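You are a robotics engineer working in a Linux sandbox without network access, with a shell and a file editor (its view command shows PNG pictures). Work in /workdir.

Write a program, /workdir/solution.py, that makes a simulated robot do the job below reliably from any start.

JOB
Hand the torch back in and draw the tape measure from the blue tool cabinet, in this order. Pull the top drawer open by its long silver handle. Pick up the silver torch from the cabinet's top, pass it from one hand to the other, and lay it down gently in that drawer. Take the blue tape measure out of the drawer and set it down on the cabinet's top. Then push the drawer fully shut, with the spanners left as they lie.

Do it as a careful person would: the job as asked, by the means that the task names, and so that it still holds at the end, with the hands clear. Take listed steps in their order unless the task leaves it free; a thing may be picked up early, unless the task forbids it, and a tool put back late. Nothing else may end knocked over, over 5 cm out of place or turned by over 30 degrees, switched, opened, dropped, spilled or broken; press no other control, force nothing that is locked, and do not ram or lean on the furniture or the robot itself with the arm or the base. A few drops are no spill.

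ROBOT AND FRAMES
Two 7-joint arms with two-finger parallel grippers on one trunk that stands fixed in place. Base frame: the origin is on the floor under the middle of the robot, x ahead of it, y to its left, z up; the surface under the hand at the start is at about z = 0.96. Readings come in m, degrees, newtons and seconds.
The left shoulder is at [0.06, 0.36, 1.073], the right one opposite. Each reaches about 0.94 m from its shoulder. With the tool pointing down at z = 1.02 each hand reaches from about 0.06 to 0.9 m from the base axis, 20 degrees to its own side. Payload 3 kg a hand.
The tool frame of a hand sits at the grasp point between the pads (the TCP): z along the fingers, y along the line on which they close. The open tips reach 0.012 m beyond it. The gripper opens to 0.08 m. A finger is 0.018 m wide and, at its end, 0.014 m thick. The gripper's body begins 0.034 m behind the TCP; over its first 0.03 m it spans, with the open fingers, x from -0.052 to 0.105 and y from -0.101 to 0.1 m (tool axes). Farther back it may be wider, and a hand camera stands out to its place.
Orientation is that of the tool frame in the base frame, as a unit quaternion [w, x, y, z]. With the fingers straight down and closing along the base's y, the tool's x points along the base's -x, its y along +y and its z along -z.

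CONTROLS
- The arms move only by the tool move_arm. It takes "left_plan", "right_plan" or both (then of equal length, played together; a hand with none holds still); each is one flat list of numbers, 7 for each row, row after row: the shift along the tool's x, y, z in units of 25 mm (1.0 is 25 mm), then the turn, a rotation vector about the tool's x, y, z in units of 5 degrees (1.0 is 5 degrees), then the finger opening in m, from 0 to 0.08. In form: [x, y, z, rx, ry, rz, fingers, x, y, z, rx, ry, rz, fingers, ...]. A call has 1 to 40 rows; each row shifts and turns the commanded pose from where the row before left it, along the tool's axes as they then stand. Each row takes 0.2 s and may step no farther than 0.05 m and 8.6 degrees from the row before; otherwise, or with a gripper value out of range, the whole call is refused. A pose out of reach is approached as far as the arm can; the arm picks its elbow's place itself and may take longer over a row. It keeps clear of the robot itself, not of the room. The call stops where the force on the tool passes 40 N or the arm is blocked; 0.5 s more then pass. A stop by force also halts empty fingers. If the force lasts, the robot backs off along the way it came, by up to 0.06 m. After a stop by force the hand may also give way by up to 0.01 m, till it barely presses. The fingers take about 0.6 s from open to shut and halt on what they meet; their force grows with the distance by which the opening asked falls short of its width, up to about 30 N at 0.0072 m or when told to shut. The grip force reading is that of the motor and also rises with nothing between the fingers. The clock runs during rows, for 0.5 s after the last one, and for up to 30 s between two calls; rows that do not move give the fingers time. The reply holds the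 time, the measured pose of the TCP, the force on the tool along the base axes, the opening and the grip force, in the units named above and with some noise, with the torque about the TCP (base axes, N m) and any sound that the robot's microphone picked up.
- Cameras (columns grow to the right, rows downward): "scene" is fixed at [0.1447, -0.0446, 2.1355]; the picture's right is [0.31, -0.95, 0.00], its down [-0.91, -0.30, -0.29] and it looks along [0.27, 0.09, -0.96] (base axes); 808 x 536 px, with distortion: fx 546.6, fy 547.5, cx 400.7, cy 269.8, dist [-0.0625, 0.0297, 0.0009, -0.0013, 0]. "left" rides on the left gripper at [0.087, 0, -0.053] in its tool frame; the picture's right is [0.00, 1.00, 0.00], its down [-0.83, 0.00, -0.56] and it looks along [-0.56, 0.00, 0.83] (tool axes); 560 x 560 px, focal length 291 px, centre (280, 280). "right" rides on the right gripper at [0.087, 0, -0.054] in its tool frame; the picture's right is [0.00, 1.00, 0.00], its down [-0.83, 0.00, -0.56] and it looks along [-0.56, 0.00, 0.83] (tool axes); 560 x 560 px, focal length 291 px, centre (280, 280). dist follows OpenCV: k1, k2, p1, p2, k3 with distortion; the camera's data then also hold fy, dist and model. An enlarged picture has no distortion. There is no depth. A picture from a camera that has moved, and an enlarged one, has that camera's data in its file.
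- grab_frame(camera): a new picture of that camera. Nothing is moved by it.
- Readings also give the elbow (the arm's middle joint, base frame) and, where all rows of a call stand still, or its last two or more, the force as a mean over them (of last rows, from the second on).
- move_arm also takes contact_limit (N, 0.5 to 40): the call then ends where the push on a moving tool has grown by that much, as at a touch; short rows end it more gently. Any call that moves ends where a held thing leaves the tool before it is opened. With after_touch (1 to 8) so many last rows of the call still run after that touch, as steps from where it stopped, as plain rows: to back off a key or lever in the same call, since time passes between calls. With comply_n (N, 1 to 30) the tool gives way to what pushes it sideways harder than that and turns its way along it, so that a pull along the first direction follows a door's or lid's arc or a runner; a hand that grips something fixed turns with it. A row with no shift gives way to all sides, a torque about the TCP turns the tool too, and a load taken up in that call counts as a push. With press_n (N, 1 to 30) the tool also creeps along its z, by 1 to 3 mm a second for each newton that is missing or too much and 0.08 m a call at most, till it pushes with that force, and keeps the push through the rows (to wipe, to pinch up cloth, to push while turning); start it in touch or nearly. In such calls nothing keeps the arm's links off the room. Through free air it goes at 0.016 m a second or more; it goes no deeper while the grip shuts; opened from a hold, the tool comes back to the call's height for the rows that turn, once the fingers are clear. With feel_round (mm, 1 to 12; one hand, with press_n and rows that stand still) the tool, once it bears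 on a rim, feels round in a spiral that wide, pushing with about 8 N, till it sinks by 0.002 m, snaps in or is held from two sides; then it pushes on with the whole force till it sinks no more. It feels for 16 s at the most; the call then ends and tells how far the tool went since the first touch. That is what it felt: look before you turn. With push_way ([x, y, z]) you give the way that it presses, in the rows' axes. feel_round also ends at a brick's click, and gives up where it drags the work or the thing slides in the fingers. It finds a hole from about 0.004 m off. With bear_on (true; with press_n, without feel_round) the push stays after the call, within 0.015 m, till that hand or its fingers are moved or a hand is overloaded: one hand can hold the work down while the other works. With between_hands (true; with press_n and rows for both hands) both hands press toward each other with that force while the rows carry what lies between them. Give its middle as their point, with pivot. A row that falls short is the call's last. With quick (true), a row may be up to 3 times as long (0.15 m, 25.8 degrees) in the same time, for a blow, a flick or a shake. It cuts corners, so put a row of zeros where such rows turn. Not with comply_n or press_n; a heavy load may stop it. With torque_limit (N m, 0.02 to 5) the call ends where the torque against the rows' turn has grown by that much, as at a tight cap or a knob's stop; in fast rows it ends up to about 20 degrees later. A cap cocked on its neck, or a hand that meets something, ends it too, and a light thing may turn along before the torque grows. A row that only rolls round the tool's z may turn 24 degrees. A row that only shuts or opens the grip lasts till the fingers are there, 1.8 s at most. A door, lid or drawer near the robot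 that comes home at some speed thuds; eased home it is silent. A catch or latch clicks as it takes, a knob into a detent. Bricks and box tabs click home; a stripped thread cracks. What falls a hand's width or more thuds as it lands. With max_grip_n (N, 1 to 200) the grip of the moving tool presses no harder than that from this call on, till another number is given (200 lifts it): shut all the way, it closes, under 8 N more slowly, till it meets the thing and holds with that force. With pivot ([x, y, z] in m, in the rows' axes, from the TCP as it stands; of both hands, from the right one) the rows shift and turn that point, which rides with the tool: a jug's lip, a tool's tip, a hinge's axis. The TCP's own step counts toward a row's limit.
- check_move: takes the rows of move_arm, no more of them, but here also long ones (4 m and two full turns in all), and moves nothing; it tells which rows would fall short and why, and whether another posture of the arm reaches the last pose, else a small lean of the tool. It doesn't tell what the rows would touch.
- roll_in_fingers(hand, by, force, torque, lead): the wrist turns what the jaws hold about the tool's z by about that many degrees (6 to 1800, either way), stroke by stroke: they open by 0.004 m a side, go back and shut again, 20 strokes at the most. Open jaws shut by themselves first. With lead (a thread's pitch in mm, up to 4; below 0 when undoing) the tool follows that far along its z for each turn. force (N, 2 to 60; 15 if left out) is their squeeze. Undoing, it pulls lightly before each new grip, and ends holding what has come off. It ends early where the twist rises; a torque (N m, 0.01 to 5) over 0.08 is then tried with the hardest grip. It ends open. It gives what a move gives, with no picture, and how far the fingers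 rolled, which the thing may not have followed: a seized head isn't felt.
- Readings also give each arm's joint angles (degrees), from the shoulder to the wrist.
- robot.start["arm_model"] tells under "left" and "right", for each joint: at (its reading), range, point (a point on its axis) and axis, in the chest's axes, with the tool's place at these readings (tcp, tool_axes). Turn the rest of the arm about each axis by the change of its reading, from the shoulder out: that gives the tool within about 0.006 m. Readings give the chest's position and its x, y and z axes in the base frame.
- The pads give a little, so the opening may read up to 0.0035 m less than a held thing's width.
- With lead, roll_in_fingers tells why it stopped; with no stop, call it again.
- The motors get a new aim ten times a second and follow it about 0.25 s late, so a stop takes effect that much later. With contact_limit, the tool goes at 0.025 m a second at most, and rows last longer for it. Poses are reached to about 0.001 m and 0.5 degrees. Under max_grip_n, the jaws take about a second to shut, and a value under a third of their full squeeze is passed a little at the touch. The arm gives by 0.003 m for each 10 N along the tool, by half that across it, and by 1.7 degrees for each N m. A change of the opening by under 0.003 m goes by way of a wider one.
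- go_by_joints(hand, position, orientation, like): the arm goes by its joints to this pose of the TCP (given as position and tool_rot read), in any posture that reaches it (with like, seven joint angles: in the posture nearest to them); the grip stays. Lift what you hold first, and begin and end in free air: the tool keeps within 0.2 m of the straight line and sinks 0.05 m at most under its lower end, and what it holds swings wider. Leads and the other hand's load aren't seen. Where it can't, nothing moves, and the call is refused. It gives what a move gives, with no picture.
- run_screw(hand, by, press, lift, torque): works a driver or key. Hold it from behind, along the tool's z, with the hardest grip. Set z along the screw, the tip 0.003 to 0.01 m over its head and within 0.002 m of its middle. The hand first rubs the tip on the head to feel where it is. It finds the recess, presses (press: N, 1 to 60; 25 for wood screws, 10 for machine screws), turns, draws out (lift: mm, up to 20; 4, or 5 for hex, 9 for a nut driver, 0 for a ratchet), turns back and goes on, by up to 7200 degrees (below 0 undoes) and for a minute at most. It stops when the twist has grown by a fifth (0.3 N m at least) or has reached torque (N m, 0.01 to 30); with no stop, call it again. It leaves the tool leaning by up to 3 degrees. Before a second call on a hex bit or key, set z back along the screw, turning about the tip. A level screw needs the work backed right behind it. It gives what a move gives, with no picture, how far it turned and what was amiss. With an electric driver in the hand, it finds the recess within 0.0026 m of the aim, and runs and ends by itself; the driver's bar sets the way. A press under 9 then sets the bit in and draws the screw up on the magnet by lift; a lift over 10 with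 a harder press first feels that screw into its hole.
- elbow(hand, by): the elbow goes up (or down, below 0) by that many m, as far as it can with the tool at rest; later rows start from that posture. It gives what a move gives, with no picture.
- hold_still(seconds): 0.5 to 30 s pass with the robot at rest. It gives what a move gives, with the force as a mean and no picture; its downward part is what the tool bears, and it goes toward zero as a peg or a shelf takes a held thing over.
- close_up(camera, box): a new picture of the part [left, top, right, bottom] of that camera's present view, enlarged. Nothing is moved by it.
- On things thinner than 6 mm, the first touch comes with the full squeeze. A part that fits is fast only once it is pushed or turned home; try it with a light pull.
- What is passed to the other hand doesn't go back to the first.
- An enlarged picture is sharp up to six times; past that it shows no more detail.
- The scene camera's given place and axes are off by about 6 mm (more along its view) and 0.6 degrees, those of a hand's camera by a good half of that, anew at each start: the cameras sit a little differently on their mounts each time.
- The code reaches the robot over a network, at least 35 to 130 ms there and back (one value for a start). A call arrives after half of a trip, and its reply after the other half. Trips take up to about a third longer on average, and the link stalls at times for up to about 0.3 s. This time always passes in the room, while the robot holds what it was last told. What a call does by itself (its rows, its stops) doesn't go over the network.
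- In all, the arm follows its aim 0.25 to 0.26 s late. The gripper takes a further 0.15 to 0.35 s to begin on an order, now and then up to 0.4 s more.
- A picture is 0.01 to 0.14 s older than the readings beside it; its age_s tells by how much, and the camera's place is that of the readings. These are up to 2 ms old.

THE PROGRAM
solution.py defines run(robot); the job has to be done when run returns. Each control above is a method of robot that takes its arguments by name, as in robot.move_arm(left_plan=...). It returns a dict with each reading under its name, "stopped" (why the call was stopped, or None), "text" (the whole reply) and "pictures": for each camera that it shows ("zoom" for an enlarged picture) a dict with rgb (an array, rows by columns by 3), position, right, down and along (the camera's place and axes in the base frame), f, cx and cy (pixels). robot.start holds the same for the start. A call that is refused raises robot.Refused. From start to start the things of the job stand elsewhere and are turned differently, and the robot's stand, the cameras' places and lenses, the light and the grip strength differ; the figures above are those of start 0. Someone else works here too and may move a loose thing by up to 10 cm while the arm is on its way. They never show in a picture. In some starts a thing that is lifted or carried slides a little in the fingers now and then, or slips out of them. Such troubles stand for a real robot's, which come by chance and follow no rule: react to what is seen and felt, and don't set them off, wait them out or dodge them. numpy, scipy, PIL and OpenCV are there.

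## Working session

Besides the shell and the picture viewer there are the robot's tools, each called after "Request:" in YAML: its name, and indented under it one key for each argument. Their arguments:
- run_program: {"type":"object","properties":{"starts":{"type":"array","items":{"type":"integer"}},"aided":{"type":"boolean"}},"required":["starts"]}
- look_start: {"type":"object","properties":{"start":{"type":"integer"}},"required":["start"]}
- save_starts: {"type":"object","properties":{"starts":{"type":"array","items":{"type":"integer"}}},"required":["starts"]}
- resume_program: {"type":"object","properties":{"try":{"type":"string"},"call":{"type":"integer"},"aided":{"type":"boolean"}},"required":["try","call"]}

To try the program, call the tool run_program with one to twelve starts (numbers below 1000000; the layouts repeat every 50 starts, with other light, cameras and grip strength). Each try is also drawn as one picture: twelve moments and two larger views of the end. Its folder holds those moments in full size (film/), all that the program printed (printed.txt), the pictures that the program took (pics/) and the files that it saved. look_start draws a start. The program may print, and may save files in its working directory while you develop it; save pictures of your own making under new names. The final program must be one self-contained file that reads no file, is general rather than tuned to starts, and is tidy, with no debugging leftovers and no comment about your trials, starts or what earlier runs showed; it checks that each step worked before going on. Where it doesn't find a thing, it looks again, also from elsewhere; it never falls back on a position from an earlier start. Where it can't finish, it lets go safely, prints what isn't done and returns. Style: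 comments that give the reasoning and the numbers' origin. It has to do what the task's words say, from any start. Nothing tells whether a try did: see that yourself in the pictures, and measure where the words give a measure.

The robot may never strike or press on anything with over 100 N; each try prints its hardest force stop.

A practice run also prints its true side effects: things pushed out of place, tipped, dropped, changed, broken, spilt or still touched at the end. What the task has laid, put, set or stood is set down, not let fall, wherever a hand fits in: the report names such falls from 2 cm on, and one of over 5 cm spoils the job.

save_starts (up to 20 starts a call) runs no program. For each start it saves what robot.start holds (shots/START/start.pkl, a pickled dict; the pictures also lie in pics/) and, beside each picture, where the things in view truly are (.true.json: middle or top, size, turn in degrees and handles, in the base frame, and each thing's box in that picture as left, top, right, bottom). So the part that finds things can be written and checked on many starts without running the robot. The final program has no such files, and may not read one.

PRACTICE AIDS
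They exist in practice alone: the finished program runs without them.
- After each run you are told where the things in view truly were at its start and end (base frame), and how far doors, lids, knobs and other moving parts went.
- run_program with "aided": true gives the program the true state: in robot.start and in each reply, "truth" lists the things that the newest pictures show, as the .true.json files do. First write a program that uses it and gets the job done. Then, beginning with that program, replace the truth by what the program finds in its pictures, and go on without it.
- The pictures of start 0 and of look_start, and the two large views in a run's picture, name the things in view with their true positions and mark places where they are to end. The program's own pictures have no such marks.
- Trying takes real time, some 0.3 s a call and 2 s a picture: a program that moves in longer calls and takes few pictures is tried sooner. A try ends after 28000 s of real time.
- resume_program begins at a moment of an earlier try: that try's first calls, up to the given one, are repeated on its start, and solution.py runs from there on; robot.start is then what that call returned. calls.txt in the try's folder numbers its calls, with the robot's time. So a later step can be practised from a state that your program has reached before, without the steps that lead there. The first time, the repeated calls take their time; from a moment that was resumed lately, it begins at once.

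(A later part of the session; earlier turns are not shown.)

Request:
run_program:
  starts: [47446,72569,80851,25986,9368,59831,31707,54795,51677,90628,36155,75652]
  aided: true

```text
start 47446: the program ran to its end; ended at 264 s after 124 calls; force stops 0; side effects: none; picture: runs/047_start47446/film.png
truly, at the start (base frame, m): top tool cabinet drawer middle [0.671, -0.04, 0.872], slid to 0.0 (shut 0.0, open 0.375); torch middle [0.651, 0.207, 0.982], turned 111.0 degrees; tool cabinet top top [0.77, -0.04, 0.96], turned -90.0 degrees; oil can middle [0.67, -0.171, 1.053], turned -80.0 degrees
truly, at the end (base frame, m): top tool cabinet drawer middle [0.671, -0.04, 0.872], slid to 0.0 (shut 0.0, open 0.375); torch middle [0.682, 0.047, 0.872], turned -175.0 degrees; tape measure middle [0.724, -0.018, 0.993], turned -147.0 degrees; tool cabinet top top [0.77, -0.04, 0.96], turned -90.0 degrees; polisher switch middle [0.565, -0.72, 0.933], turned to 0.0 degrees (shut 0.0, open 90.0)
truly, parts that move: top tool cabinet drawer slides from 0 (shut) to 375 (open) mm: 0 at the start, 0 to 356.1 on the way, 0 at the end; polisher switch turns from 0 (shut) to 90 (open) degrees: 0 at the start, 0 to 0 on the way, 0 at the end; second tool cabinet drawer slides from 0 (shut) to 375 (open) mm: 0 at the start, 0 to 0 on the way, 0 at the end; third tool cabinet drawer slides from 0 (shut) to 375 (open) mm: 0 at the start, 0 to 0 on the way, 0 at the end; fourth tool cabinet drawer slides from 0 (shut) to 375 (open) mm: 0 at the start, 0 to 0 on the way, 0 at the end; vice screw bar turns from 0 (shut) to 200 (open) degrees: 0 at the start, 0 to 0 on the way, 0 at the end; vice jaw slides from 0 (shut) to 80 (open) mm: 0 at the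 start, 0 to 0 on the way, 0 at the end

start 72569: the program ran to its end; ended at 279 s after 129 calls; force stops 0; side effects: none; picture: runs/047_start72569/film.png
truly, at the start (base frame, m): top tool cabinet drawer middle [0.721, 0.11, 0.872], slid to 0.0 (shut 0.0, open 0.375); torch middle [0.889, 0.233, 0.982], turned -164.0 degrees; tool cabinet top top [0.82, 0.11, 0.96], turned -90.0 degrees; oil can middle [0.769, -0.08, 1.053], turned -80.0 degrees; measuring jug middle [0.95, -0.13, 1.032], turned -60.0 degrees
truly, at the end (base frame, m): top tool cabinet drawer middle [0.721, 0.11, 0.872], slid to -0.0 (shut 0.0, open 0.375); torch middle [0.728, 0.2, 0.872], turned -177.0 degrees; tape measure middle [0.774, 0.11, 0.993], turned -93.0 degrees; tool cabinet top top [0.82, 0.11, 0.96], turned -90.0 degrees; polisher switch middle [0.615, -0.57, 0.933], turned to 0.0 degrees (shut 0.0, open 90.0)
truly, parts that move: top tool cabinet drawer slides from 0 (shut) to 375 (open) mm: 0 at the start, 0 to 366.7 on the way, -0 at the end; polisher switch turns from 0 (shut) to 90 (open) degrees: 0 at the start, 0 to 0 on the way, 0 at the end

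start 80851: the program ran to its end; ended at 618 s after 245 calls; force stops 0; side effects: none; picture: runs/047_start80851/film.png
truly, at the start (base frame, m): top tool cabinet drawer middle [0.671, 0.01, 0.872], slid to 0.0 (shut 0.0, open 0.375); torch middle [0.663, 0.101, 0.982], turned -20.0 degrees; tool cabinet top top [0.77, 0.01, 0.96], turned -90.0 degrees; oil can middle [0.67, -0.24, 1.053], turned -80.0 degrees; second tool cabinet drawer middle [0.671, 0.01, 0.779], slid to 0.0 (shut 0.0, open 0.375)
truly, at the end (base frame, m): top tool cabinet drawer middle [0.302, 0.01, 0.872], slid to 0.3689 (shut 0.0, open 0.375); torch middle [0.31, 0.096, 0.872], turned -176.0 degrees; top tool cabinet drawer inside top [0.392, 0.01, 0.852], turned -90.0 degrees; tape measure middle [0.38, -0.245, 0.886], turned -45.0 degrees; tool cabinet top top [0.77, 0.01, 0.96], turned -90.0 degrees; polisher switch middle [0.565, -0.67, 0.933], turned to 0.0 degrees (shut 0.0, open 90.0)
truly, parts that move: top tool cabinet drawer slides from 0 (shut) to 375 (open) mm: 0 at the start, 0 to 368.9 on the way, 368.9 at the end; second tool cabinet drawer slides from 0 (shut) to 375 (open) mm: 0 at the start, 0 to 0 on the way, 0 at the end; polisher switch turns from 0 (shut) to 90 (open) degrees: 0 at the start, 0 to 0 on the way, 0 at the end

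start 25986: the program ran to its end; ended at 249 s after 125 calls; force stops 0; side effects: none; picture: runs/047_start25986/film.png
truly, at the start (base frame, m): top tool cabinet drawer middle [0.671, 0.01, 0.872], slid to 0.0 (shut 0.0, open 0.375); torch middle [0.779, 0.05, 0.982], turned 144.0 degrees; tool cabinet top top [0.77, 0.01, 0.96], turned -90.0 degrees; oil can middle [0.67, -0.129, 1.053], turned -80.0 degrees; measuring jug middle [0.9, -0.23, 1.032], turned -60.0 degrees
truly, at the end (base frame, m): top tool cabinet drawer middle [0.671, 0.01, 0.872], slid to 0.0 (shut 0.0, open 0.375); torch middle [0.675, -0.07, 0.87], turned -176.0 degrees; tape measure middle [0.715, 0.042, 0.993], turned -87.0 degrees; tool cabinet top top [0.77, 0.01, 0.96], turned -90.0 degrees; polisher switch middle [0.565, -0.67, 0.933], turned to 0.0 degrees (shut 0.0, open 90.0)
truly, parts that move: top tool cabinet drawer slides from 0 (shut) to 375 (open) mm: 0 at the start, 0 to 368.1 on the way, 0 at the end; second tool cabinet drawer slides from 0 (shut) to 375 (open) mm: 0 at the start, 0 to 0 on the way, 0 at the end; third tool cabinet drawer slides from 0 (shut) to 375 (open) mm: 0 at the start, 0 to 0 on the way, 0 at the end; fourth tool cabinet drawer slides from 0 (shut) to 375 (open) mm: 0 at the start, 0 to 0 on the way, 0 at the end; vice screw bar turns from 0 (shut) to 200 (open) degrees: 0 at the start, 0 to 0 on the way, 0 at the end; vice jaw slides from 0 (shut) to 80 (open) mm: 0 at the start, 0 to 0 on the way, 0 at the end; polisher switch turns from 0 (shut) to 90 (open) degrees: 0 at the start, 0 to 0 on the way, 0 at the end

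start 9368: the program ran to its end; ended at 326 s after 142 calls; force stops 0; side effects: none; picture: runs/047_start9368/film.png
truly, at the start (base frame, m): top tool cabinet drawer middle [0.621, 0.01, 0.872], slid to 0.0 (shut 0.0, open 0.375); torch middle [0.712, 0.138, 0.982], turned -24.0 degrees; tool cabinet top top [0.72, 0.01, 0.96], turned -90.0 degrees; oil can middle [0.62, -0.116, 1.053], turned -80.0 degrees; measuring jug middle [0.85, -0.23, 1.032], turned -60.0 degrees
truly, at the end (base frame, m): top tool cabinet drawer middle [0.621, 0.01, 0.872], slid to -0.0 (shut 0.0, open 0.375); torch middle [0.704, -0.084, 0.871], turned 166.0 degrees; tape measure middle [0.677, 0.018, 0.993], turned 161.0 degrees; tool cabinet top top [0.72, 0.01, 0.96], turned -90.0 degrees; polisher switch middle [0.515, -0.67, 0.933], turned to 0.0 degrees (shut 0.0, open 90.0)
truly, parts that move: top tool cabinet drawer slides from 0 (shut) to 375 (open) mm: 0 at the start, 0 to 326 on the way, -0 at the end; polisher switch turns from 0 (shut) to 90 (open) degrees: 0 at the start, 0 to 0 on the way, 0 at the end; vice screw bar turns from 0 (shut) to 200 (open) degrees: 0 at the start, 0 to 0 on the way, 0 at the end; polisher mop turns from 0 (shut) to 360 (open) degrees: 0 at the start, 0 to 0 on the way, 0 at the end

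start 59831: the program ran to its end; ended at 244 s after 124 calls; force stops 0; side effects: none; picture: runs/047_start59831/film.png
truly, at the start (base frame, m): top tool cabinet drawer middle [0.621, -0.04, 0.872], slid to 0.0 (shut 0.0, open 0.375); torch middle [0.755, 0.05, 0.982], turned 72.0 degrees; tool cabinet top top [0.72, -0.04, 0.96], turned -90.0 degrees; oil can middle [0.62, -0.262, 1.053], turned -80.0 degrees; measuring jug middle [0.85, -0.28, 1.032], turned -60.0 degrees
truly, at the end (base frame, m): top tool cabinet drawer middle [0.621, -0.04, 0.872], slid to 0.0 (shut 0.0, open 0.375); torch middle [0.676, 0.064, 0.872], turned 10.0 degrees; tape measure middle [0.674, -0.036, 0.993], turned -128.0 degrees; tool cabinet top top [0.72, -0.04, 0.96], turned -90.0 degrees; polisher switch middle [0.515, -0.72, 0.933], turned to 0.0 degrees (shut 0.0, open 90.0)
truly, parts that move: top tool cabinet drawer slides from 0 (shut) to 375 (open) mm: 0 at the start, 0 to 308.1 on the way, 0 at the end; polisher switch turns from 0 (shut) to 90 (open) degrees: 0 at the start, 0 to 0 on the way, 0 at the end; second tool cabinet drawer slides from 0 (shut) to 375 (open) mm: 0 at the start, 0 to 0 on the way, 0 at the end; third tool cabinet drawer slides from 0 (shut) to 375 (open) mm: 0 at the start, 0 to 0 on the way, 0 at the end; fourth tool cabinet drawer slides from 0 (shut) to 375 (open) mm: 0 at the start, 0 to 0 on the way, 0 at the end

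start 31707: the program ran to its end; ended at 291 s after 154 calls; force stops 0; side effects: none; picture: runs/047_start31707/film.png
truly, at the start (base frame, m): top tool cabinet drawer middle [0.621, 0.01, 0.872], slid to 0.0 (shut 0.0, open 0.375); torch middle [0.767, 0.26, 0.982], turned -28.0 degrees; tool cabinet top top [0.72, 0.01, 0.96], turned -90.0 degrees; oil can middle [0.62, -0.114, 1.053], turned -80.0 degrees; measuring jug middle [0.85, -0.23, 1.032], turned -60.0 degrees
truly, at the end (base frame, m): top tool cabinet drawer middle [0.621, 0.01, 0.872], slid to 0.0 (shut 0.0, open 0.375); torch middle [0.697, 0.103, 0.871], turned -175.0 degrees; tape measure middle [0.671, 0.073, 0.993], turned -40.0 degrees; tool cabinet top top [0.72, 0.01, 0.96], turned -90.0 degrees; polisher switch middle [0.515, -0.67, 0.933], turned to 0.0 degrees (shut 0.0, open 90.0)
truly, parts that move: top tool cabinet drawer slides from 0 (shut) to 375 (open) mm: 0 at the start, 0 to 328.4 on the way, 0 at the end; polisher switch turns from 0 (shut) to 90 (open) degrees: 0 at the start, 0 to 0 on the way, 0 at the end; vice screw bar turns from 0 (shut) to 200 (open) degrees: 0 at the start, 0 to 0 on the way, 0 at the end; vice jaw slides from 0 (shut) to 80 (open) mm: 0 at the start, 0 to 0 on the way, 0 at the end; polisher mop turns from 0 (shut) to 360 (open) degrees: 0 at the start, 0 to 0 on the way, 0 at the end

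start 54795: the program ran to its end; ended at 255 s after 138 calls; force stops 0; side effects: none; picture: runs/047_start54795/film.png
truly, at the start (base frame, m): top tool cabinet drawer middle [0.621, 0.01, 0.872], slid to 0.0 (shut 0.0, open 0.375); torch middle [0.667, 0.065, 0.982], turned -168.0 degrees; tool cabinet top top [0.72, 0.01, 0.96], turned -90.0 degrees; oil can middle [0.62, -0.22, 1.053], turned -80.0 degrees; measuring jug middle [0.85, -0.23, 1.032], turned -60.0 degrees
truly, at the end (base frame, m): top tool cabinet drawer middle [0.621, 0.01, 0.872], slid to 0.0 (shut 0.0, open 0.375); torch middle [0.631, -0.091, 0.868], turned -173.0 degrees; tape measure middle [0.673, 0.013, 0.993], turned -48.0 degrees; tool cabinet top top [0.72, 0.01, 0.96], turned -90.0 degrees; polisher switch middle [0.515, -0.67, 0.933], turned to 0.0 degrees (shut 0.0, open 90.0)
truly, parts that move: top tool cabinet drawer slides from 0 (shut) to 375 (open) mm: 0 at the start, 0 to 325.2 on the way, 0 at the end; polisher switch turns from 0 (shut) to 90 (open) degrees: 0 at the start, 0 to 0 on the way, 0 at the end

start 51677: the program ran to its end; ended at 367 s after 172 calls; force stops 0; side effects: none; picture: runs/047_start51677/film.png
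truly, at the start (base frame, m): top tool cabinet drawer middle [0.571, 0.01, 0.872], slid to 0.0 (shut 0.0, open 0.375); torch middle [0.568, 0.257, 0.982], turned 101.0 degrees; tool cabinet top top [0.67, 0.01, 0.96], turned -90.0 degrees; oil can middle [0.631, -0.18, 1.053], turned -80.0 degrees; measuring jug middle [0.8, -0.23, 1.032], turned -60.0 degrees
truly, at the end (base frame, m): top tool cabinet drawer middle [0.571, 0.01, 0.872], slid to 0.0001 (shut 0.0, open 0.375); torch middle [0.612, -0.071, 0.872], turned -19.0 degrees; tape measure middle [0.624, 0.008, 0.993], turned 0.0 degrees; tool cabinet top top [0.67, 0.01, 0.96], turned -90.0 degrees; polisher switch middle [0.465, -0.67, 0.933], turned to 0.0 degrees (shut 0.0, open 90.0)
truly, parts that move: top tool cabinet drawer slides from 0 (shut) to 375 (open) mm: 0 at the start, 0 to 288.9 on the way, 0.1 at the end; polisher switch turns from 0 (shut) to 90 (open) degrees: 0 at the start, 0 to 0 on the way, 0 at the end; vice screw bar turns from 0 (shut) to 200 (open) degrees: 0 at the start, 0 to 0 on the way, 0 at the end; vice jaw slides from 0 (shut) to 80 (open) mm: 0 at the start, 0 to 0 on the way, 0 at the end

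start 90628: the program ran to its end; ended at 310 s after 136 calls; force stops 0; side effects: none; picture: runs/047_start90628/film.png
truly, at the start (base frame, m): top tool cabinet drawer middle [0.621, 0.01, 0.872], slid to 0.0 (shut 0.0, open 0.375); torch middle [0.663, 0.208, 0.982], turned -106.0 degrees; tool cabinet top top [0.72, 0.01, 0.96], turned -90.0 degrees; oil can middle [0.62, -0.218, 1.053], turned -80.0 degrees; measuring jug middle [0.85, -0.23, 1.032], turned -60.0 degrees
truly, at the end (base frame, m): top tool cabinet drawer middle [0.621, 0.01, 0.872], slid to -0.0 (shut 0.0, open 0.375); torch middle [0.628, 0.093, 0.872], turned -177.0 degrees; tape measure middle [0.683, 0.007, 0.993], turned -172.0 degrees; tool cabinet top top [0.72, 0.01, 0.96], turned -90.0 degrees; polisher switch middle [0.515, -0.67, 0.933], turned to 0.0 degrees (shut 0.0, open 90.0)
truly, parts that move: top tool cabinet drawer slides from 0 (shut) to 375 (open) mm: 0 at the start, 0 to 330.2 on the way, -0 at the end; polisher switch turns from 0 (shut) to 90 (open) degrees: 0 at the start, 0 to 0 on the way, 0 at the end; vice screw bar turns from 0 (shut) to 200 (open) degrees: 0 at the start, 0 to 0 on the way, 0 at the end

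start 36155: the program ran to its end; ended at 399 s after 214 calls; force stops 0; side effects: none; picture: runs/047_start36155/film.png
truly, at the start (base frame, m): top tool cabinet drawer middle [0.621, -0.04, 0.872], slid to 0.0 (shut 0.0, open 0.375); torch middle [0.642, 0.213, 0.982], turned 12.0 degrees; tool cabinet top top [0.72, -0.04, 0.96], turned -90.0 degrees; oil can middle [0.552, -0.23, 1.053], turned -80.0 degrees; measuring jug middle [0.85, -0.28, 1.032], turned -60.0 degrees
truly, at the end (base frame, m): top tool cabinet drawer middle [0.621, -0.04, 0.872], slid to -0.0 (shut 0.0, open 0.375); torch middle [0.675, 0.046, 0.874], turned 4.0 degrees; tape measure middle [0.673, -0.042, 0.976], turned -180.0 degrees; tool cabinet top top [0.72, -0.04, 0.96], turned -90.0 degrees; polisher switch middle [0.515, -0.72, 0.933], turned to 0.0 degrees (shut 0.0, open 90.0)
truly, parts that move: top tool cabinet drawer slides from 0 (shut) to 375 (open) mm: 0 at the start, 0 to 307.2 on the way, -0 at the end; vice screw bar turns from 0 (shut) to 200 (open) degrees: 0 at the start, 0 to 0 on the way, 0 at the end; vice jaw slides from 0 (shut) to 80 (open) mm: 0 at the start, 0 to 0 on the way, 0 at the end; polisher switch turns from 0 (shut) to 90 (open) degrees: 0 at the start, 0 to 0 on the way, 0 at the end

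start 75652: the program ran to its end; ended at 321 s after 146 calls; force stops 0; side effects: none; picture: runs/047_start75652/film.png
truly, at the start (base frame, m): top tool cabinet drawer middle [0.571, -0.04, 0.872], slid to 0.0 (shut 0.0, open 0.375); torch middle [0.692, 0.149, 0.982], turned 158.0 degrees; tool cabinet top top [0.67, -0.04, 0.96], turned -90.0 degrees; oil can middle [0.57, -0.19, 1.053], turned -80.0 degrees; measuring jug middle [0.8, -0.28, 1.032], turned -60.0 degrees
truly, at the end (base frame, m): top tool cabinet drawer middle [0.571, -0.04, 0.872], slid to -0.0 (shut 0.0, open 0.375); torch middle [0.611, -0.128, 0.872], turned -18.0 degrees; tape measure middle [0.62, -0.036, 0.993], turned -175.0 degrees; tool cabinet top top [0.67, -0.04, 0.96], turned -90.0 degrees; polisher switch middle [0.465, -0.72, 0.933], turned to 0.0 degrees (shut 0.0, open 90.0)
truly, parts that move: top tool cabinet drawer slides from 0 (shut) to 375 (open) mm: 0 at the start, 0 to 257.5 on the way, -0 at the end; vice screw bar turns from 0 (shut) to 200 (open) degrees: 0 at the start, 0 to 0 on the way, 0 at the end; vice jaw slides from 0 (shut) to 80 (open) mm: 0 at the start, 0 to 0 on the way, 0 at the end; polisher switch turns from 0 (shut) to 90 (open) degrees: 0 at the start, 0 to 0 on the way, 0 at the end
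```

```bash
cd /workdir; dev/sm 47 | cut -c1-170
```

```text
== 047_start9368
   open 0.326 depth 0.043 lat 0.079 yaw 171 err [-2. -2.]
== 047_start25986
   open 0.368 depth -0.060 lat 0.070 yaw -87 err [2. 0.]
== 047_start31707
   open 0.329 depth -0.040 lat -0.079 yaw 4 err [0. 0.]
   #79 t149 R n7 [-0.178 0.092 1.058] [0. 0. 8.] w0.0317 F [0.2, -0.1, 0.2] ['heard: thud']
   #79 inhand [0.7 2.6 177.1] yaw -3.6 tilt 70 M [-0.01
   #81 SLIP R [-0.177 0.092 1.058]
== 047_start36155
   open 0.307 depth -0.232 lat -0.010 yaw -154 err [-1. -2.]
   #57 SLIP L [0.154 0.165 1.034]
   #126 SLIP L [-0.221 -0.007 1.033]
   #162 SLIP R [0.186 -0.002 1.079]
== 047_start47446
   open 0.356 depth -0.005 lat -0.235 yaw -92 err [-4. 3.]
== 047_start51677
   open 0.277 depth 0.092 lat 0.102 yaw -7 err [3. 2.]
== 047_start54795
   open 0.325 depth -0.147 lat 0.067 yaw -48 err [1. -0.]
   #54 SLIP L [0.123 0.042 1.06]
== 047_start59831
   open 0.308 depth -0.244 lat -0.050 yaw -121 err [-1. 1.]
   #118 t233 R n16 [-0.034 -0.063 0.916] [0. -90. 90.] w0.0239 F [-2.0, 0.2, -0.6] T20 STOP16: touch
== 047_start72569
   open 0.367 depth 0.009 lat -0.094 yaw -93 err [-1. 1.]
== 047_start75652
   open 0.257 depth 0.004 lat 0.092 yaw -149 err [-1. 1.]
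   #97 t214 R n2 [-0.06 0.055 1.055] [36. -51. -169.] w0.0716 F [-1.0, -1.0, -0.2] SHORT
== 047_start80851
   open 0.369 depth -0.167 lat -0.269 yaw -29 err [2. -1.]
   #100 SLIP L [-0.157 -0.252 0.933]
   #146 SLIP L [-0.159 -0.256 0.938]
   #192 SLIP L [-0.152 -0.248 0.949]
   PRINT Stopped: the tape was not found. Not done: set the tape measure on the top; shut the drawer.
== 047_start90628
   open 0.330 depth 0.045 lat -0.147 yaw -162 err [-1. -5.]
   #108 inhand [1.4 -1.1 10.1] yaw 3.0 tilt 2 M [-0.02, 
```

```bash
cd /workdir; awk '/>> draw_tape/{p=1} p' runs/047_start80851/log.txt | sed 's/ \+/ /g' | grep -v "view v\|>> look_again\|>> leave" | grep -v "^#[0-9]* t[0-9]* [LR] \(n[0-9]*\|elbow\|go_by\) \[[-0-9. ]* 1\.[1-4]" | cut -c1-165 | head -90
```

```text
>> draw_tape [] wall 141
>> reach_for ['tape', ('right', 'left')] wall 144
#88 t180 L n12 [-0.158 -0.155 1.087] [ -8. 4. -101.] w0.0800 F [-0.1, -0.6, -0.4] q [ 53 6 3 110 8 60 -49] 
#89 t181 L n4 [-0.156 -0.25 1.058] [ -8. 4. -116.] w0.0800 F [-0.4, 0.5, -0.1] q [ 57 21 3 94 7 61 -59] 
<< grasp left cost 2.00 [ -0.161 -0.26 0.889 -8.341 4.076 -116.044] open 0.080 w 0.072 firm True
<< now [ -0.164 -0.268 0.885 -27.636] true [ -0.167 -0.269 0.886 -28.988 1. ]
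#92 t187 L n21 [-0.155 -0.247 0.959] [ -8. 4. -116.] w0.0800 F [-0.7, -0.3, 0.8] q [ 56 27 4 100 7 48 -61] T6 
<< now [ -0.165 -0.269 0.885 -28.239] true [ -0.167 -0.269 0.886 -28.988 1. ]
#94 t190 L n9 [-0.158 -0.253 0.918] [ -8. 4. -116.] w0.0800 F [-0.1, -0.3, -0.6] q [ 56 30 5 100 7 44 -61] T6 
<< now [ -0.165 -0.269 0.885 -27.374] true [ -0.167 -0.269 0.886 -28.988 1. ]
#96 t192 L n7 [-0.16 -0.26 0.89] [ -8. 4. -116.] w0.0800 F [0.3, 0.8, 0.0] q [ 57 34 5 100 7 42 -60] T6 
#97 t193 L n3 [-0.16 -0.26 0.89] [ -8. 4. -116.] w0.0715 F [0.1, -0.7, 0.3] q [ 57 34 5 100 7 42 -60] 
#98 t195 L n3 [-0.16 -0.26 0.89] [ -8. 4. -116.] w0.0715 F [-0.1, -1.0, 0.8] q [ 57 34 5 100 7 42 -60] 
#99 t196 L n2 [-0.16 -0.26 0.897] [ -8. 4. -116.] w0.0698 F [-1.7, -0.5, 4.1] q [ 57 33 5 100 7 42 -60] 
 inhand [3.4 0.1 7.2] yaw 0.4 tilt 0 M [-0.03, -0.14, 0.02] pics []
#100 t198 L n19 [-0.157 -0.252 0.933] [ -9. 4. -116.] w0.0000 F [-0.1, 0.7, 0.9] q [ 57 29 4 100 8 46 -62] stopped in row 7 (left hand): the held thing left the tool
 inhand [-2.7 -0.4 44.9] yaw 0.2 tilt 0 M [-0.03, -0.05, -0.02] pics []
>> after_drop [] wall 163
RES PRINT Looking again: the tape slipped out of the left hand.
#101 t201 L n15 [-0.156 -0.252 1.057] [ -8. 4. -116.] w0.0198 F [0.3, 0.5, -0.8] q [ 56 21 5 93 7 60 -59] 
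>> look_for ['tape', 'right'] wall 164
 find_tape [ 0.12 -0.259 0.978 -114.127] q0.05 true [ -0.167 -0.271 0.886 -25.988 0. ] 10.9s
 find_tape [ -0.165 -0.272 0.885 -21.848] q0.33 true [ -0.167 -0.271 0.886 -25.988 0. ] 3.0s
 find_tape [ -0.165 -0.272 0.885 -23.514] q0.32 true [ -0.167 -0.271 0.886 -25.988 0. ] 6.0s
#121 t241 R n10 [-0.09 -0.149 1.016] [ -0. -30. 0.] w0.0798 F [0.3, -0.3, -0.2] q [ 3 -24 30 160 -16 16 47] 
 find_tape [ -0.166 -0.271 0.885 -21.987] q0.31 true [ -0.167 -0.271 0.886 -25.988 0. ] 9.6s
#124 t253 R n12 [-0.094 0.153 1.014] [ -0. -30. 0.] w0.0798 F [0.1, 0.6, -0.3] q [ 8 25 57 111 -62 56 96] 
 find_tape [ -0.165 -0.272 0.885 -23.445] q0.32 true [ -0.167 -0.271 0.886 -25.988 0. ] 11.2s
#127 t266 R n8 [-0.093 0.004 1.017] [ 0. -30. 0.] w0.0798 F [0.3, 0.9, -0.5] q [-12 -9 58 139 -33 28 74] 
 find_tape [ -0.165 -0.272 0.885 -23.577] q0.32 true [ -0.167 -0.271 0.886 -25.988 0. ] 25.9s
 note tape q0.33
>> reach_for ['tape', ('right', 'left')] wall 255
#134 t300 L n12 [-0.16 -0.158 1.085] [ -6. 3. -97.] w0.0796 F [-0.6, 0.1, 0.4] q [ 53 6 3 110 6 60 -44] 
#135 t302 L n4 [-0.158 -0.254 1.055] [ -7. 3. -112.] w0.0796 F [0.7, 0.1, 0.1] q [ 54 22 7 92 4 61 -53] 
<< grasp left cost 1.94 [ -0.162 -0.263 0.888 -7.614 3.053 -111.558] open 0.080 w 0.072 firm True
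<< now [ -0.163 -0.272 0.885 -20.539] true [ -0.167 -0.271 0.886 -25.988 0. ]
#138 t307 L n21 [-0.157 -0.254 0.958] [ -7. 3. -112.] w0.0796 F [-0.1, 0.5, -0.7] q [ 56 28 5 98 6 49 -55] T6 
<< now [ -0.163 -0.272 0.885 -20.921] true [ -0.167 -0.271 0.886 -25.988 0. ]
#140 t310 L n9 [-0.16 -0.26 0.918] [ -7. 3. -112.] w0.0796 F [-0.4, -0.1, 0.0] q [ 56 32 5 99 5 45 -54] T6 
<< now [ -0.164 -0.27 0.885 -26.353] true [ -0.167 -0.271 0.886 -25.988 0. ]
#142 t312 L n6 [-0.161 -0.262 0.889] [ -7. 3. -112.] w0.0796 F [0.0, 0.1, -0.5] q [ 56 34 6 99 5 42 -54] T6 
#143 t313 L n3 [-0.161 -0.262 0.889] [ -7. 3. -112.] w0.0724 F [0.2, 0.2, -0.7] q [ 56 34 6 99 5 42 -54] 
#144 t315 L n3 [-0.161 -0.262 0.889] [ -7. 3. -112.] w0.0724 F [-0.1, -0.6, -0.7] q [ 56 34 6 99 5 42 -54] 
#145 t316 L n2 [-0.161 -0.262 0.892] [ -7. 3. -112.] w0.0723 F [0.0, -0.3, -3.3] q [ 57 34 6 99 5 43 -54] 
 inhand [-0.1 -0.7 -0.6] yaw -3.2 tilt 1 M [0.04, -0.01, 0.03] pics []
#146 t318 L n19 [-0.159 -0.256 0.938] [ -8. 3. -112.] w0.0000 F [0.4, 0.1, 0.3] q [ 56 29 6 99 5 47 -54] stopped in row 8 (left hand): the held thing left the tool; 
 inhand [ 6.6 -1.3 47.9] yaw -6.2 tilt 1 M [0.0, 0.01, 0.0] pics []
>> after_drop [] wall 276
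RES PRINT Looking again: the tape slipped out of the left hand.
#147 t321 L n15 [-0.158 -0.256 1.058] [ -8. 3. -112.] w0.0198 F [0.0, 0.8, -0.2] q [ 54 22 7 92 4 61 -52] 
>> look_for ['tape', 'right'] wall 278
 find_tape [ 0.121 -0.259 0.978 -114.932] q0.03 true [ -0.164 -0.265 0.886 -27.988 1. ] 7.9s
 find_tape [ -0.162 -0.266 0.885 -24.527] q0.25 true [ -0.164 -0.265 0.886 -27.988 1. ] 3.4s
 find_tape [ -0.162 -0.267 0.885 -27.319] q0.34 true [ -0.164 -0.265 0.886 -27.988 1. ] 8.6s
#167 t368 R n10 [-0.091 -0.148 1.016] [ 0. -31. 0.] w0.0798 F [0.6, -0.1, 0.0] q [ 1 -25 32 160 -13 15 45] 
 find_tape [ -0.163 -0.266 0.885 -26.781] q0.34 true [ -0.164 -0.265 0.886 -27.988 1. ] 9.4s
#170 t381 R n12 [-0.091 0.152 1.016] [ 0. -31. 0.] w0.0798 F [0.3, -0.3, -0.9] q [ 5 27 60 110 -64 57 97] 
 find_tape [ -0.163 -0.266 0.885 -27.174] q0.33 true [ -0.164 -0.265 0.886 -27.988 1. ] 11.0s
#173 t394 R n8 [-0.091 0.002 1.016] [ 0. -31. 0.] w0.0798 F [0.4, 0.6, 0.0] q [-18 -11 64 140 -29 26 71] 
 find_tape [ -0.163 -0.266 0.885 -26.997] q0.34 true [ -0.164 -0.265 0.886 -27.988 1. ] 13.1s
 note tape q0.34
>> reach_for ['tape', ('right', 'left')] wall 358
#180 t422 L n12 [-0.154 -0.153 1.085] [ -7. 4. -102.] w0.0802 F [-0.7, 0.6, 0.8] q [ 52 6 3 110 8 60 -50] 
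#181 t424 L n4 [-0.15 -0.248 1.056] [ -8. 5. -117.] w0.0802 F [1.0, 0.4, -0.3] q [ 57 21 3 93 8 61 -61] 
<< grasp left cost 1.93 [ -0.158 -0.258 0.889 -8.547 4.416 -117.317] open 0.080 w 0.072 firm True
<< now [ -0.161 -0.264 0.885 -27.049] true [ -0.164 -0.265 0.886 -27.988 1. ]
#184 t429 L n21 [-0.15 -0.244 0.956] [ -8. 5. -117.] w0.0802 F [0.5, 0.2, -0.1] q [ 56 27 4 100 8 49 -63] T6 
<< now [ -0.162 -0.264 0.885 -29.456] true [ -0.164 -0.265 0.886 -27.988 1. ]
#186 t432 L n9 [-0.154 -0.251 0.917] [ -8. 5. -117.] w0.0802 F [-0.3, -0.1, 0.6] q [ 56 31 5 100 8 45 -63] T6 
<< now [ -0.162 -0.265 0.885 -27.072] true [ -0.164 -0.265 0.886 -27.988 1. ]
#188 t434 L n7 [-0.157 -0.256 0.888] [ -8. 5. -117.] w0.0802 F [-0.3, 0.4, 0.3] q [ 56 34 5 100 8 42 -62] T6 
#189 t436 L n3 [-0.156 -0.256 0.888] [ -9. 5. -117.] w0.0716 F [0.2, 0.1, -0.5] q [ 56 34 6 100 8 41 -63] 
#190 t437 L n3 [-0.156 -0.256 0.888] [ -9. 5. -117.] w0.0716 F [-1.1, -0.5, -0.2] q [ 56 34 6 100 8 41 -63] 
#191 t438 L n2 [-0.157 -0.256 0.892] [ -9. 5. -117.] w0.0716 F [0.3, 0.3, -1.9] q [ 56 33 6 100 8 42 -63] 
 inhand [-1.8 0.5 -1.2] yaw -0.8 tilt 1 M [0.06, -0.02, 0.06] pics []
#192 t440 L n18 [-0.152 -0.248 0.949] [ -9. 4. -117.] w0.0001 F [-0.3, -0.2, 0.3] q [ 56 28 4 100 9 47 -63] stopped in row 8 (left hand): the held thing left the too
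 inhand [10.2 -1.5 58.7] yaw -17.8 tilt 1 M [0.01, -0.06, 0.0] pics []
>> after_drop [] wall 376
RES PRINT Looking again: the tape slipped out of the left hand.
#193 t443 L n13 [-0.153 -0.248 1.057] [ -9. 4. -117.] w0.0196 F [0.1, -0.2, -0.4] q [ 55 21 5 94 7 60 -61] 
>> look_for ['tape', 'right'] wall 377
 find_tape [ 0.12 -0.26 0.978 -118.098] q0.04 true [ -0.158 -0.256 0.886 -44.988 1. ] 6.2s
 find_tape [-0.263 -0.302 0.87 54.135] q0.09 true [ -0.158 -0.256 0.886 -44.988 1. ] 4.3s
 find_tape [ -0.157 -0.257 0.885 -43.156] q0.14 true [ -0.158 -0.256 0.886 -44.988 1. ] 7.2s
#213 t488 R n10 [-0.09 -0.149 1.016] [ 0. -31. 0.] w0.0798 F [0.0, 0.0, -0.6] q [ 0 -25 33 160 -11 16 44] 
 find_tape [ -0.157 -0.257 0.885 -43.49 ] q0.13 true [ -0.158 -0.256 0.886 -44.988 1. ] 9.0s
#216 t500 R n12 [-0.092 0.153 1.016] [ 0. -31. 0.] w0.0798 F [0.6, 0.1, 0.4] q [ 4 28 62 110 -65 58 98] 
 find_tape [ -0.157 -0.257 0.885 -43.701] q0.13 true [ -0.158 -0.256 0.886 -44.988 1. ] 15.6s
#219 t518 R n8 [-0.092 0.001 1.017] [ 1. -31. 0.] w0.0798 F [-0.1, -0.4, -0.3] q [-19 -12 65 140 -26 26 69] 
 find_tape [ -0.157 -0.257 0.885 -43.594] q0.13 true [ -0.158 -0.256 0.886 -44.988 1. ] 15.2s
```

```bash
cd /workdir; cat dev/src/p2_vision.py
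```

```text
# ---------------------------------------------------------------- pictures

class View:
    """One picture with its camera.  Readings are NaN where it shows nothing of a point."""

    def __init__(self, picture, frame, mount=(0, 0, 0)):
        """frame takes base axes to the working ones; mount corrects the camera's place."""
        self.lens = picture
        axes = np.column_stack([picture["right"], picture["down"], picture["along"]])
        self.axes = frame[:3, :3] @ axes
        self.eye = placed(frame, [picture["position"]])[0] + self.axes @ mount
        self.screens = []
        red, green, blue = cv2.split(cv2.GaussianBlur(picture["rgb"].astype(np.float32), (0, 0), 0.8))
        # Logarithms and ratios do not change with the lighting; the added constants
        # keep the grain of dark pixels from counting as contrast or colour.
        warm = np.maximum(red, green)
        self.layers = {"light": np.log((red + green + blue) / 3 + 10),
                       "blue": (blue - warm) / (blue + warm + 20),
                       "brass": (np.minimum(red, green) - blue) / (blue + warm + 20)}

    def reframe(self, spot):
        step = np.linalg.inv(flat_pose(spot, 0))
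        self.axes, self.eye = step[:3, :3] @ self.axes, placed(step, [self.eye])[0]

    def project(self, points):
        """Pixel columns and rows, counted from the picture's corner, and depths."""
        x, y, depth = np.moveaxis((points - self.eye) @ self.axes, -1, 0)
        depth = np.maximum(depth, 1e-3)
        x, y = np.clip(x / depth, -2, 2), np.clip(y / depth, -2, 2)
        if "dist" in self.lens:
            k1, k2, p1, p2, k3 = self.lens["dist"]
            r2 = x * x + y * y
            gain = 1 + r2 * (k1 + r2 * (k2 + r2 * k3))
            x, y = (x * gain + 2 * p1 * x * y + p2 * (r2 + 2 * x * x),
                    y * gain + 2 * p2 * x * y + p1 * (r2 + 2 * y * y))
        return (self.lens["cx"] + self.lens["f"] * x,
                self.lens["cy"] + self.lens.get("fy", self.lens["f"]) * y, depth)

    def blank(self, balls):
        """Take what these balls (x, y, z, radius) cover out of the picture."""
        covered = np.zeros(self.layers["light"].shape, np.uint8)
        for column, row, depth, radius in zip(*self.project(balls[:, :3]), balls[:, 3]):
            if depth > 2 * radius:
                size = 1.2 * (radius + 0.002) * self.lens["f"] / depth
                cv2.circle(covered, (int(column), int(row)), int(size), 1, -1)
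        for layer in self.layers.values():
            layer[covered > 0] = np.nan

    def read(self, layer, points):
        column, row, _ = self.project(points)
        column = np.where(self.screened(points), -9, column)
        maps = [(m - 0.5).astype(np.float32).reshape(-1, m.shape[-1]) for m in (column, row)]
        values = cv2.remap(self.layers[layer], *maps, cv2.INTER_LINEAR, borderValue=np.nan)
        return values.reshape(column.shape)

    def screened(self, points):
        """Which points in the drawer lie behind a screen: a level sheet (u from, u to, z)."""
        hidden = np.zeros(points.shape[:-1], bool)
        for near, far, z in self.screens:
            share = (z - points[..., 2]) / (self.eye[2] - points[..., 2] + 1e-9)
            u = points[..., 0] + share * (self.eye[0] - points[..., 0])
            hidden |= (share > 0) & (share < 1) & (u > near) & (u < far)
        return hidden & (points[..., 2] < RAIL_Z)

    def step(self, layer, inside, outside, scale):
        """How much higher the layer is inside than outside, from -1 to 1.

        Saturating at scale makes a long faint edge count for more than one glint.
        """
        return np.tanh((self.read(layer, inside) - self.read(layer, outside)) / scale)


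def agreement(votes):
    """The mean of the votes (places x points, one array a view) that could be read.

    Half of one view's points are added as abstentions where fewer than all of them
    were seen, so that a glimpse of a thing never scores as high as the whole of it.
    """
    full = votes[0].shape[-1]
    votes = np.concatenate(votes, -1)
    seen = np.isfinite(votes).sum(-1)
    return np.nansum(votes, -1) / np.maximum(seen, (seen + full) / 2)


def camera_mount(picture, tool, opening):
    """How far a hand's camera sits off its given place, along the camera's axes.

    The border between each dark pad and its white finger is always in view at a
    known place.  Its three corners in the tool's frame are from the gripper's shape.
    """
    view = View(picture, np.linalg.inv(tool))
    corners = np.array([[0.009, 0.0095, 0.0085], [0.009, 0.0095, -0.0046], [-0.009, 0.0083, -0.0054]])
    share = np.linspace(0.1, 0.9, 8)[:, None]
    border = np.vstack([a + share * (b - a) for a, b in zip(corners, corners[1:])]) + [0, opening / 2, 0]
    to_white = np.repeat([[0, 1, 0], [0, 0.5, -0.87]], len(share), axis=0)

    def finger_score(mounts, side):
        points, across = border * [1, side, 1] - (mounts @ view.axes.T)[:, None], to_white * [1, side, 1]
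        return agreement([view.step("light", points + gap * across, points - gap * across, 1.0)
                          for gap in (0.0005, 0.0015)])

    def score(mounts):
        # One finger alone fits all along its line of sight, so the worse of the two counts.
        return np.minimum(finger_score(mounts, 1), finger_score(mounts, -1))

    # The mounts are off by some 2 mm across the view and 4 mm along it; the grid covers five times that.
    sideways, along = np.arange(-0.012, 0.0121, 0.001), np.arange(-0.02, 0.0201, 0.001)
    mount, quality = best_fits(score, lattice(sideways, sideways, along), [0.001] * 3, tries=3)[0]
    return mount if quality > 0.3 else np.zeros(3)


def rim_score(views, spots, gap):
    """How well a blue rim runs round a grey mat for cabinets at these spots (x, y, heading)."""
    share = np.linspace(-0.95, 0.95, 14)
    edge = np.vstack([triples(side, share, 0) for side in (-1, 1)] + [triples(share, side, 0) for side in (-1, 1)])
    outward = np.trunc(edge)
    edge = edge * [DEPTH / 2 - RIM_WIDTH, HALF_WIDTH - RIM_WIDTH, 0] + [DEPTH / 2, 0, 0]
    poses = flat_pose(spots, 0)
    points, outward = placed(poses, edge), outward @ np.swapaxes(poses[:, :3, :3], 1, 2)
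    votes = []
    for view in views:
        # Where the rim's inner wall faces the camera, the blue begins down at the mat.
        points[..., 2] = np.where(((view.eye - points) * outward).sum(-1) < 0, MAT_Z, RIM_Z)
        votes.append(view.step("blue", points + gap * outward, points - gap * outward, 0.1))
    return votes


def find_cabinet(views):
    """The cabinet's spot, to some 15 mm, from views in base axes; None if it isn't seen."""
    for view in views:
        # Thicken the rim to the grid's step, or the grid would miss it.
        size = int(0.012 * view.lens["f"] / (view.eye[2] - MAT_Z)) | 1
        view.layers["blue"] = cv2.dilate(view.layers["blue"], np.ones((size, size), np.uint8))

    def score(spots):
        return sum(np.nansum(votes, -1) for votes in rim_score(views, spots, 0.012))

    # Anywhere in reach, with its front turned more or less to the robot.
    grid = lattice(np.arange(0.2, 0.9, 0.015), np.arange(-0.7, 0.7, 0.015), np.arange(-60, 61, 3))
    grid = grid[np.abs(grid[:, 2] - heading(grid)) < 40]
    spot, votes = best_fits(score, grid, [0.012, 0.012, 2.5], tries=8)[0]
    return spot if votes > 20 else None


def refine_cabinet(views):
    """The spot of the cabinet near the views' origin, and the quality of the fit."""
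    grid = lattice(np.arange(-0.04, 0.041, 0.005), np.arange(-0.04, 0.041, 0.005), np.arange(-4, 4.1, 1))
    spot, _ = best_fits(lambda s: agreement(rim_score(views, s, 0.005)), grid, [0.004, 0.004, 0.8], tries=3)[0]
    spot, cost = search(lambda s: -agreement(rim_score(views, s, 0.002)), spot, [0.002, 0.002, 0.4])
    return spot, -cost


def lying_torch(spots, level):
    """It rests on the rims of its head and its tail, which raises the head by 3 degrees."""
    return flat_pose(spots, level + 0.019) @ turn(y=-3)


def torch_score(views, poses, gap=0.003):
    """How well the outline of a torch at these poses has bright metal in it and less outside."""
    stations = np.linspace(-0.078, 0.078, 12)
    radius = np.interp(stations, TORCH_STATIONS, TORCH_RADII)[:, None]
    middle = placed(poses, triples(stations, 0, 0))
    # Both ends are rounded, so the side stops a little short of the full length.
    ends = placed(poses, triples([-0.0805, 0.0815], 0, 0))
    end_radius = np.array([[TORCH_RADII[0]], [TORCH_RADII[-1]]])
    axis = poses[:, None, :3, 0]
    votes = []
    for view in views:
        side = unit(np.cross(axis, middle - view.eye))
        parts = []
        for across in (side, -side):
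            outside = middle + (radius + gap) * across
            parts += [view.step("light", middle + (radius - gap) * across, outside, 0.4),
                      view.step("light", middle + 0.25 * radius * across, outside, 0.4)]
        # Each round end shows as an ellipse, whose outer half belongs to the outline.
        sight = unit(ends - view.eye)
        side = unit(np.cross(axis, sight))
        outward = unit(np.cross(sight, side)) * [[-1], [1]]
        bulge = np.cross(side, axis)
        bulge *= np.sign((bulge * outward).sum(-1, keepdims=True))
        # But the tail's face mirrors the dark ground, so there the brightness ends at the nearer half.
        bulge[:, 0] *= -np.sign((bulge[:, 0] * sight[:, 0]).sum(-1, keepdims=True))
        for sideways in (-0.6, -0.2, 0.2, 0.6):
            edge = ends + end_radius * (sideways * side + np.sqrt(1 - sideways ** 2) * bulge)
            parts.append(view.step("light", edge - gap * outward, edge + gap * outward, 0.4))
        votes.append(np.concatenate(parts, -1))
    return agreement(votes)


def find_torch(views, area, level):
    """Pose and quality of the best torch lying at this level in area = (u from, u to, v from, v to)."""
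    grid = lattice(np.arange(area[0], area[1], 0.012), np.arange(area[2], area[3], 0.012), np.arange(0, 360, 15))
    fits = best_fits(lambda s: torch_score(views, lying_torch(s, level), 0.007), grid, [0.008, 0.008, 8], tries=4)
    # Both ends look much alike at first, so each fit is also tried the other way round.
    seeds = [spot + [0, 0, flip] for spot, _ in fits for flip in (0, 180)]
    spot, cost = min((search(lambda s: -torch_score(views, lying_torch(s, level)), seed, [0.005, 0.005, 4])
                      for seed in seeds), key=lambda fit: fit[1])
    return lying_torch(spot, level), -cost


def find_oil_can(views):
    """Pose (x along the spout) and quality of the blue can with its brass spout."""
    def body_score(spots):
        axis = triples(spots[:, :1], spots[:, 1:2], MAT_Z + np.linspace(0.01, 0.065, 6))
        votes = []
        for view in views:
            side = unit(np.cross([0, 0, 1], axis - view.eye))
            votes += [np.concatenate([view.step("blue", axis + r * side, axis + np.sign(r) * 0.047 * side, 0.15)
                                      for r in (-0.032, -0.01, 0.01, 0.032)], -1)]
        return agreement(votes)

    def spout_score(spots):
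        spout = placed(flat_pose(spots, MAT_Z), triples(
            [0, 0, 0.01, 0.02, 0.03, 0.045, 0.06, 0.075, 0.09, 0.105], 0,
            [0.105, 0.12, 0.155, 0.165, 0.172, 0.178, 0.181, 0.183, 0.183, 0.183]))
        return agreement([np.tanh(view.read("brass", spout) / 0.15) for view in views])

    grid = lattice(np.arange(0.04, DEPTH - 0.04, 0.008), np.arange(0.04 - HALF_WIDTH, HALF_WIDTH - 0.04, 0.008))
    body, quality = best_fits(body_score, grid, [0.006, 0.006], tries=3)[0]
    near = np.arange(-0.008, 0.009, 0.004)
    spot, _ = best_fits(spout_score, lattice(body[0] + near, body[1] + near, np.arange(0, 360, 3)),
                        [0.003, 0.003, 3], tries=2)[0]
    return flat_pose(spot, MAT_Z), quality


def find_jug(views):
    """Pose and quality of the clear jug, which shows by the faint bright rings of its rim and foot."""
    angle = np.radians(np.arange(0, 360, 10))
    ring = triples(np.cos(angle), np.sin(angle), 0)

    def score(spots):
        votes = []
        for view in views:
            parts = []
            for radius, height in ((0.0585, 0.143), (0.045, 0.002)):
                on = triples(spots[:, :1], spots[:, 1:], MAT_Z + height) + radius * ring
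                # It has to be darker to both sides, or any bright thing's edge would pass for a ring.
                parts.append(np.minimum(*(view.step("light", on, on + gap * ring, 0.05) for gap in (-0.012, 0.012))))
            votes.append(np.concatenate(parts, -1))
        return agreement(votes)

    grid = lattice(np.arange(0.05, DEPTH - 0.05, 0.003), np.arange(0.05 - HALF_WIDTH, HALF_WIDTH - 0.05, 0.003))
    spot, quality = best_fits(score, grid, [0.003, 0.003], tries=3)[0]
    return shift(*spot, MAT_Z), quality


def find_spanners(views, area):
    """Poses of the spanners in the drawer: thin bright bars with dark floor round them."""
    # Pairs of points on and off it: to either side of the shank, and beyond the jaws at both ends.
    shank, jaws = lattice(np.linspace(-0.06, 0.06, 9), [-1, 1], [0]), lattice([-1, 1], [-1, 1], [0])
    inside = np.vstack([shank * [1, 0, 0], jaws * [0.072, 0.008, 0]])
    outside = np.vstack([shank * [1, 0.012, 0], jaws * [0.097, 0, 0]])

    def score(spots):
        poses = flat_pose(spots, FLOOR_Z + SPANNER_HALF[2])
        return agreement([view.step("light", placed(poses, inside), placed(poses, outside), 0.4) for view in views])

    grid = lattice(np.arange(area[0], area[1], 0.02), np.arange(area[2], area[3], 0.007), np.arange(-90, 90, 6))
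    across = grid[np.abs(grid[:, 2]) > 45]
    grid = np.vstack([grid, across + [0.007, 0, 0], across + [0.014, 0, 0]])
    spanners = []
    for spot, quality in best_fits(score, grid, [0.015, 0.006, 4], tries=10):
        pose = flat_pose(spot, FLOOR_Z + SPANNER_HALF[2])
        if quality > 0.55 and all(abs((np.linalg.inv(known) @ pose)[1, 3]) > 0.025 for known in spanners):
            spanners.append(pose)
    return spanners


def tape_surface():
    """The tape measure's skin in patches 0.004 square, and points on its edges.

    A patch is a point, a normal as long as its share of that square, and whether it is blue.
    """
    corners = np.array(TAPE_OUTLINE + TAPE_OUTLINE[:1])
    run = np.r_[0, np.cumsum(np.linalg.norm(np.diff(corners, axis=0), axis=1))]
    x, z = (np.interp(np.arange(0, run[-1], 0.004), run, each) for each in corners.T)
    outline = triples(x, 0, z)
    normals = unit(np.cross([0, -1, 0], np.roll(outline, 1, 0) - np.roll(outline, -1, 0)))
    patches, edges = [], []
    for k, (point, normal) in enumerate(zip(outline, normals)):
        for y in np.arange(-0.014, 0.015, 0.004):
            lock = np.hypot(point[0] - 0.02, point[2] - 0.027) < 0.009 and abs(y) < 0.008
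            patches.append([*(point + 0.003 * lock * normal + [0, y, 0]), *normal, lock])
        if k % 2:
            edges += [[*(point + [0, side * 0.0155, 0]), *(np.cos(a) * normal + [0, side * np.sin(a), 0])]
                      for side in (-1, 1) for a in (0.1, 0.55, 1.0, 1.45)]
    for side in (-1, 1):
        # Each face has a raised blue disc, with a steel clip on one and a black label on the other.
        half_x, half_z = (0.012, 0.024) if side > 0 else (0.02, 0.012)
        for x, z in lattice(*[np.arange(-0.030, 0.031, 0.004)] * 2):
            disc = np.hypot(x, z) < 0.027
            if z < 0 or np.hypot(x, z) < 0.032:
                patches.append([x - 0.002, side * (0.018 if disc else 0.016), z, 0, side, 0,
                                disc and (abs(x) > half_x or abs(z) > half_z)])
        # From the edge only the discs' rims show, and only till the case hides them.
        for angle in np.radians(np.arange(0, 360, 9)):
            x, z = np.cos(angle), np.sin(angle)
            patches.append([0.026 * x - 0.002, side * 0.018, 0.026 * z, 0.6 * x, 0.8 * side, 0.6 * z, True])
    return np.array(patches), np.array(edges)


TAPE_PATCHES, TAPE_EDGES = tape_surface()
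# The lock, and the foot of each disc.
TAPE_BLUE_PARTS = [(0.022, 0, 0.029), (-0.002, -0.018, -0.019), (-0.002, 0.018, -0.019)]
# How it comes to rest: on its foot, on either face, or on either end, tipped 10 degrees towards its round top.
TAPE_RESTS = [shift(z=TAPE_HALF[2])] + [shift(z=TAPE_HALF[1]) @ turn(x=roll) for roll in (90, -90)]
TAPE_RESTS += [shift(z=0.034) @ turn(y=pitch) for pitch in (100, -100)]


def tape_score(views, poses, every=1):
    """How well the blue and the dark outline of a tape measure at these poses fit, summed over the views."""
    patches, edges = TAPE_PATCHES[::every], TAPE_EDGES[::every]
    to_world = np.swapaxes(poses[:, :3, :3], 1, 2)
    points, normals = placed(poses, patches[:, :3]), patches[:, 3:6] @ to_world
    rims, outward = placed(poses, edges[:, :3]), edges[:, 3:] @ to_world
    total = 0
    for view in views:
        area = every * np.maximum(0, (normals * unit(view.eye - points)).sum(-1))
        blue = np.clip(view.read("blue", points) / 0.08 - 0.4, 0, 1)
        match = np.nansum(area * np.where(patches[:, 6], 2 * blue - 1, -blue), -1)
        # A face seen square on has some 100 blue patches, the edge a third of that.  Dividing by
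        # the root of the number, as in a correlation, keeps the two comparable.
        total += match / np.sqrt(100 * (area * patches[:, 6] * np.isfinite(blue)).sum(-1) + 500)
        grazing = np.exp(-((outward * unit(view.eye - rims)).sum(-1) / 0.2) ** 2)
        darker = view.step("light", rims + 0.002 * outward, rims - 0.002 * outward, 0.25)
        total += 0.5 * np.nansum(grazing * darker, -1) / grazing.sum(-1)
    return total


def find_tape(views, area, level):
    """Pose and quality of the best tape measure resting at this level in the area."""
    places = lattice(np.arange(area[0], area[1], 0.004), np.arange(area[2], area[3], 0.004))
    around = 0.035 * turn(z=np.arange(0, 360, 45))[:, :3, 0]
    fits = []
    # On an end it looks much as on its foot, but only a fall leaves it so; those fits count for less.
    for rest, tries, weight in zip(TAPE_RESTS, (5, 2, 2, 2, 2), (1, 1, 1, 0.75, 0.75)):
        def score(spots, every=1):
            return tape_score(views, flat_pose(spots, level) @ rest, every)

        # Only those poses are tried that put a blue part of it on a small blue spot of a picture.
        grid = []
        for part in placed(shift(z=level) @ rest, TAPE_BLUE_PARTS):
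            blue = [view.read("blue", triples(*places.T, part[2])[:, None] + np.vstack([0 * around[0], around])) > 0.08
                    for view in views]
            likely = sum(each[:, 0] * (8 - each[:, 1:].sum(1)) for each in blue) + RANDOM.random(len(places))
            for yaw in range(0, 360, 15):
                chosen = places[np.argsort(-likely)[:60]] - placed(turn(z=yaw), [part])[0, :2]
                grid.append(triples(*chosen.T, yaw))
        for spot, _ in best_fits(lambda spots: score(spots, 7), np.vstack(grid), [0.005, 0.005, 10], tries):
            spot, cost = search(lambda spots: -score(spots), spot, [0.003, 0.003, 6], rounds=8, count=40)
            fits.append((flat_pose(spot, level) @ rest, -cost * weight))
    return max(fits, key=lambda fit: fit[1])
```

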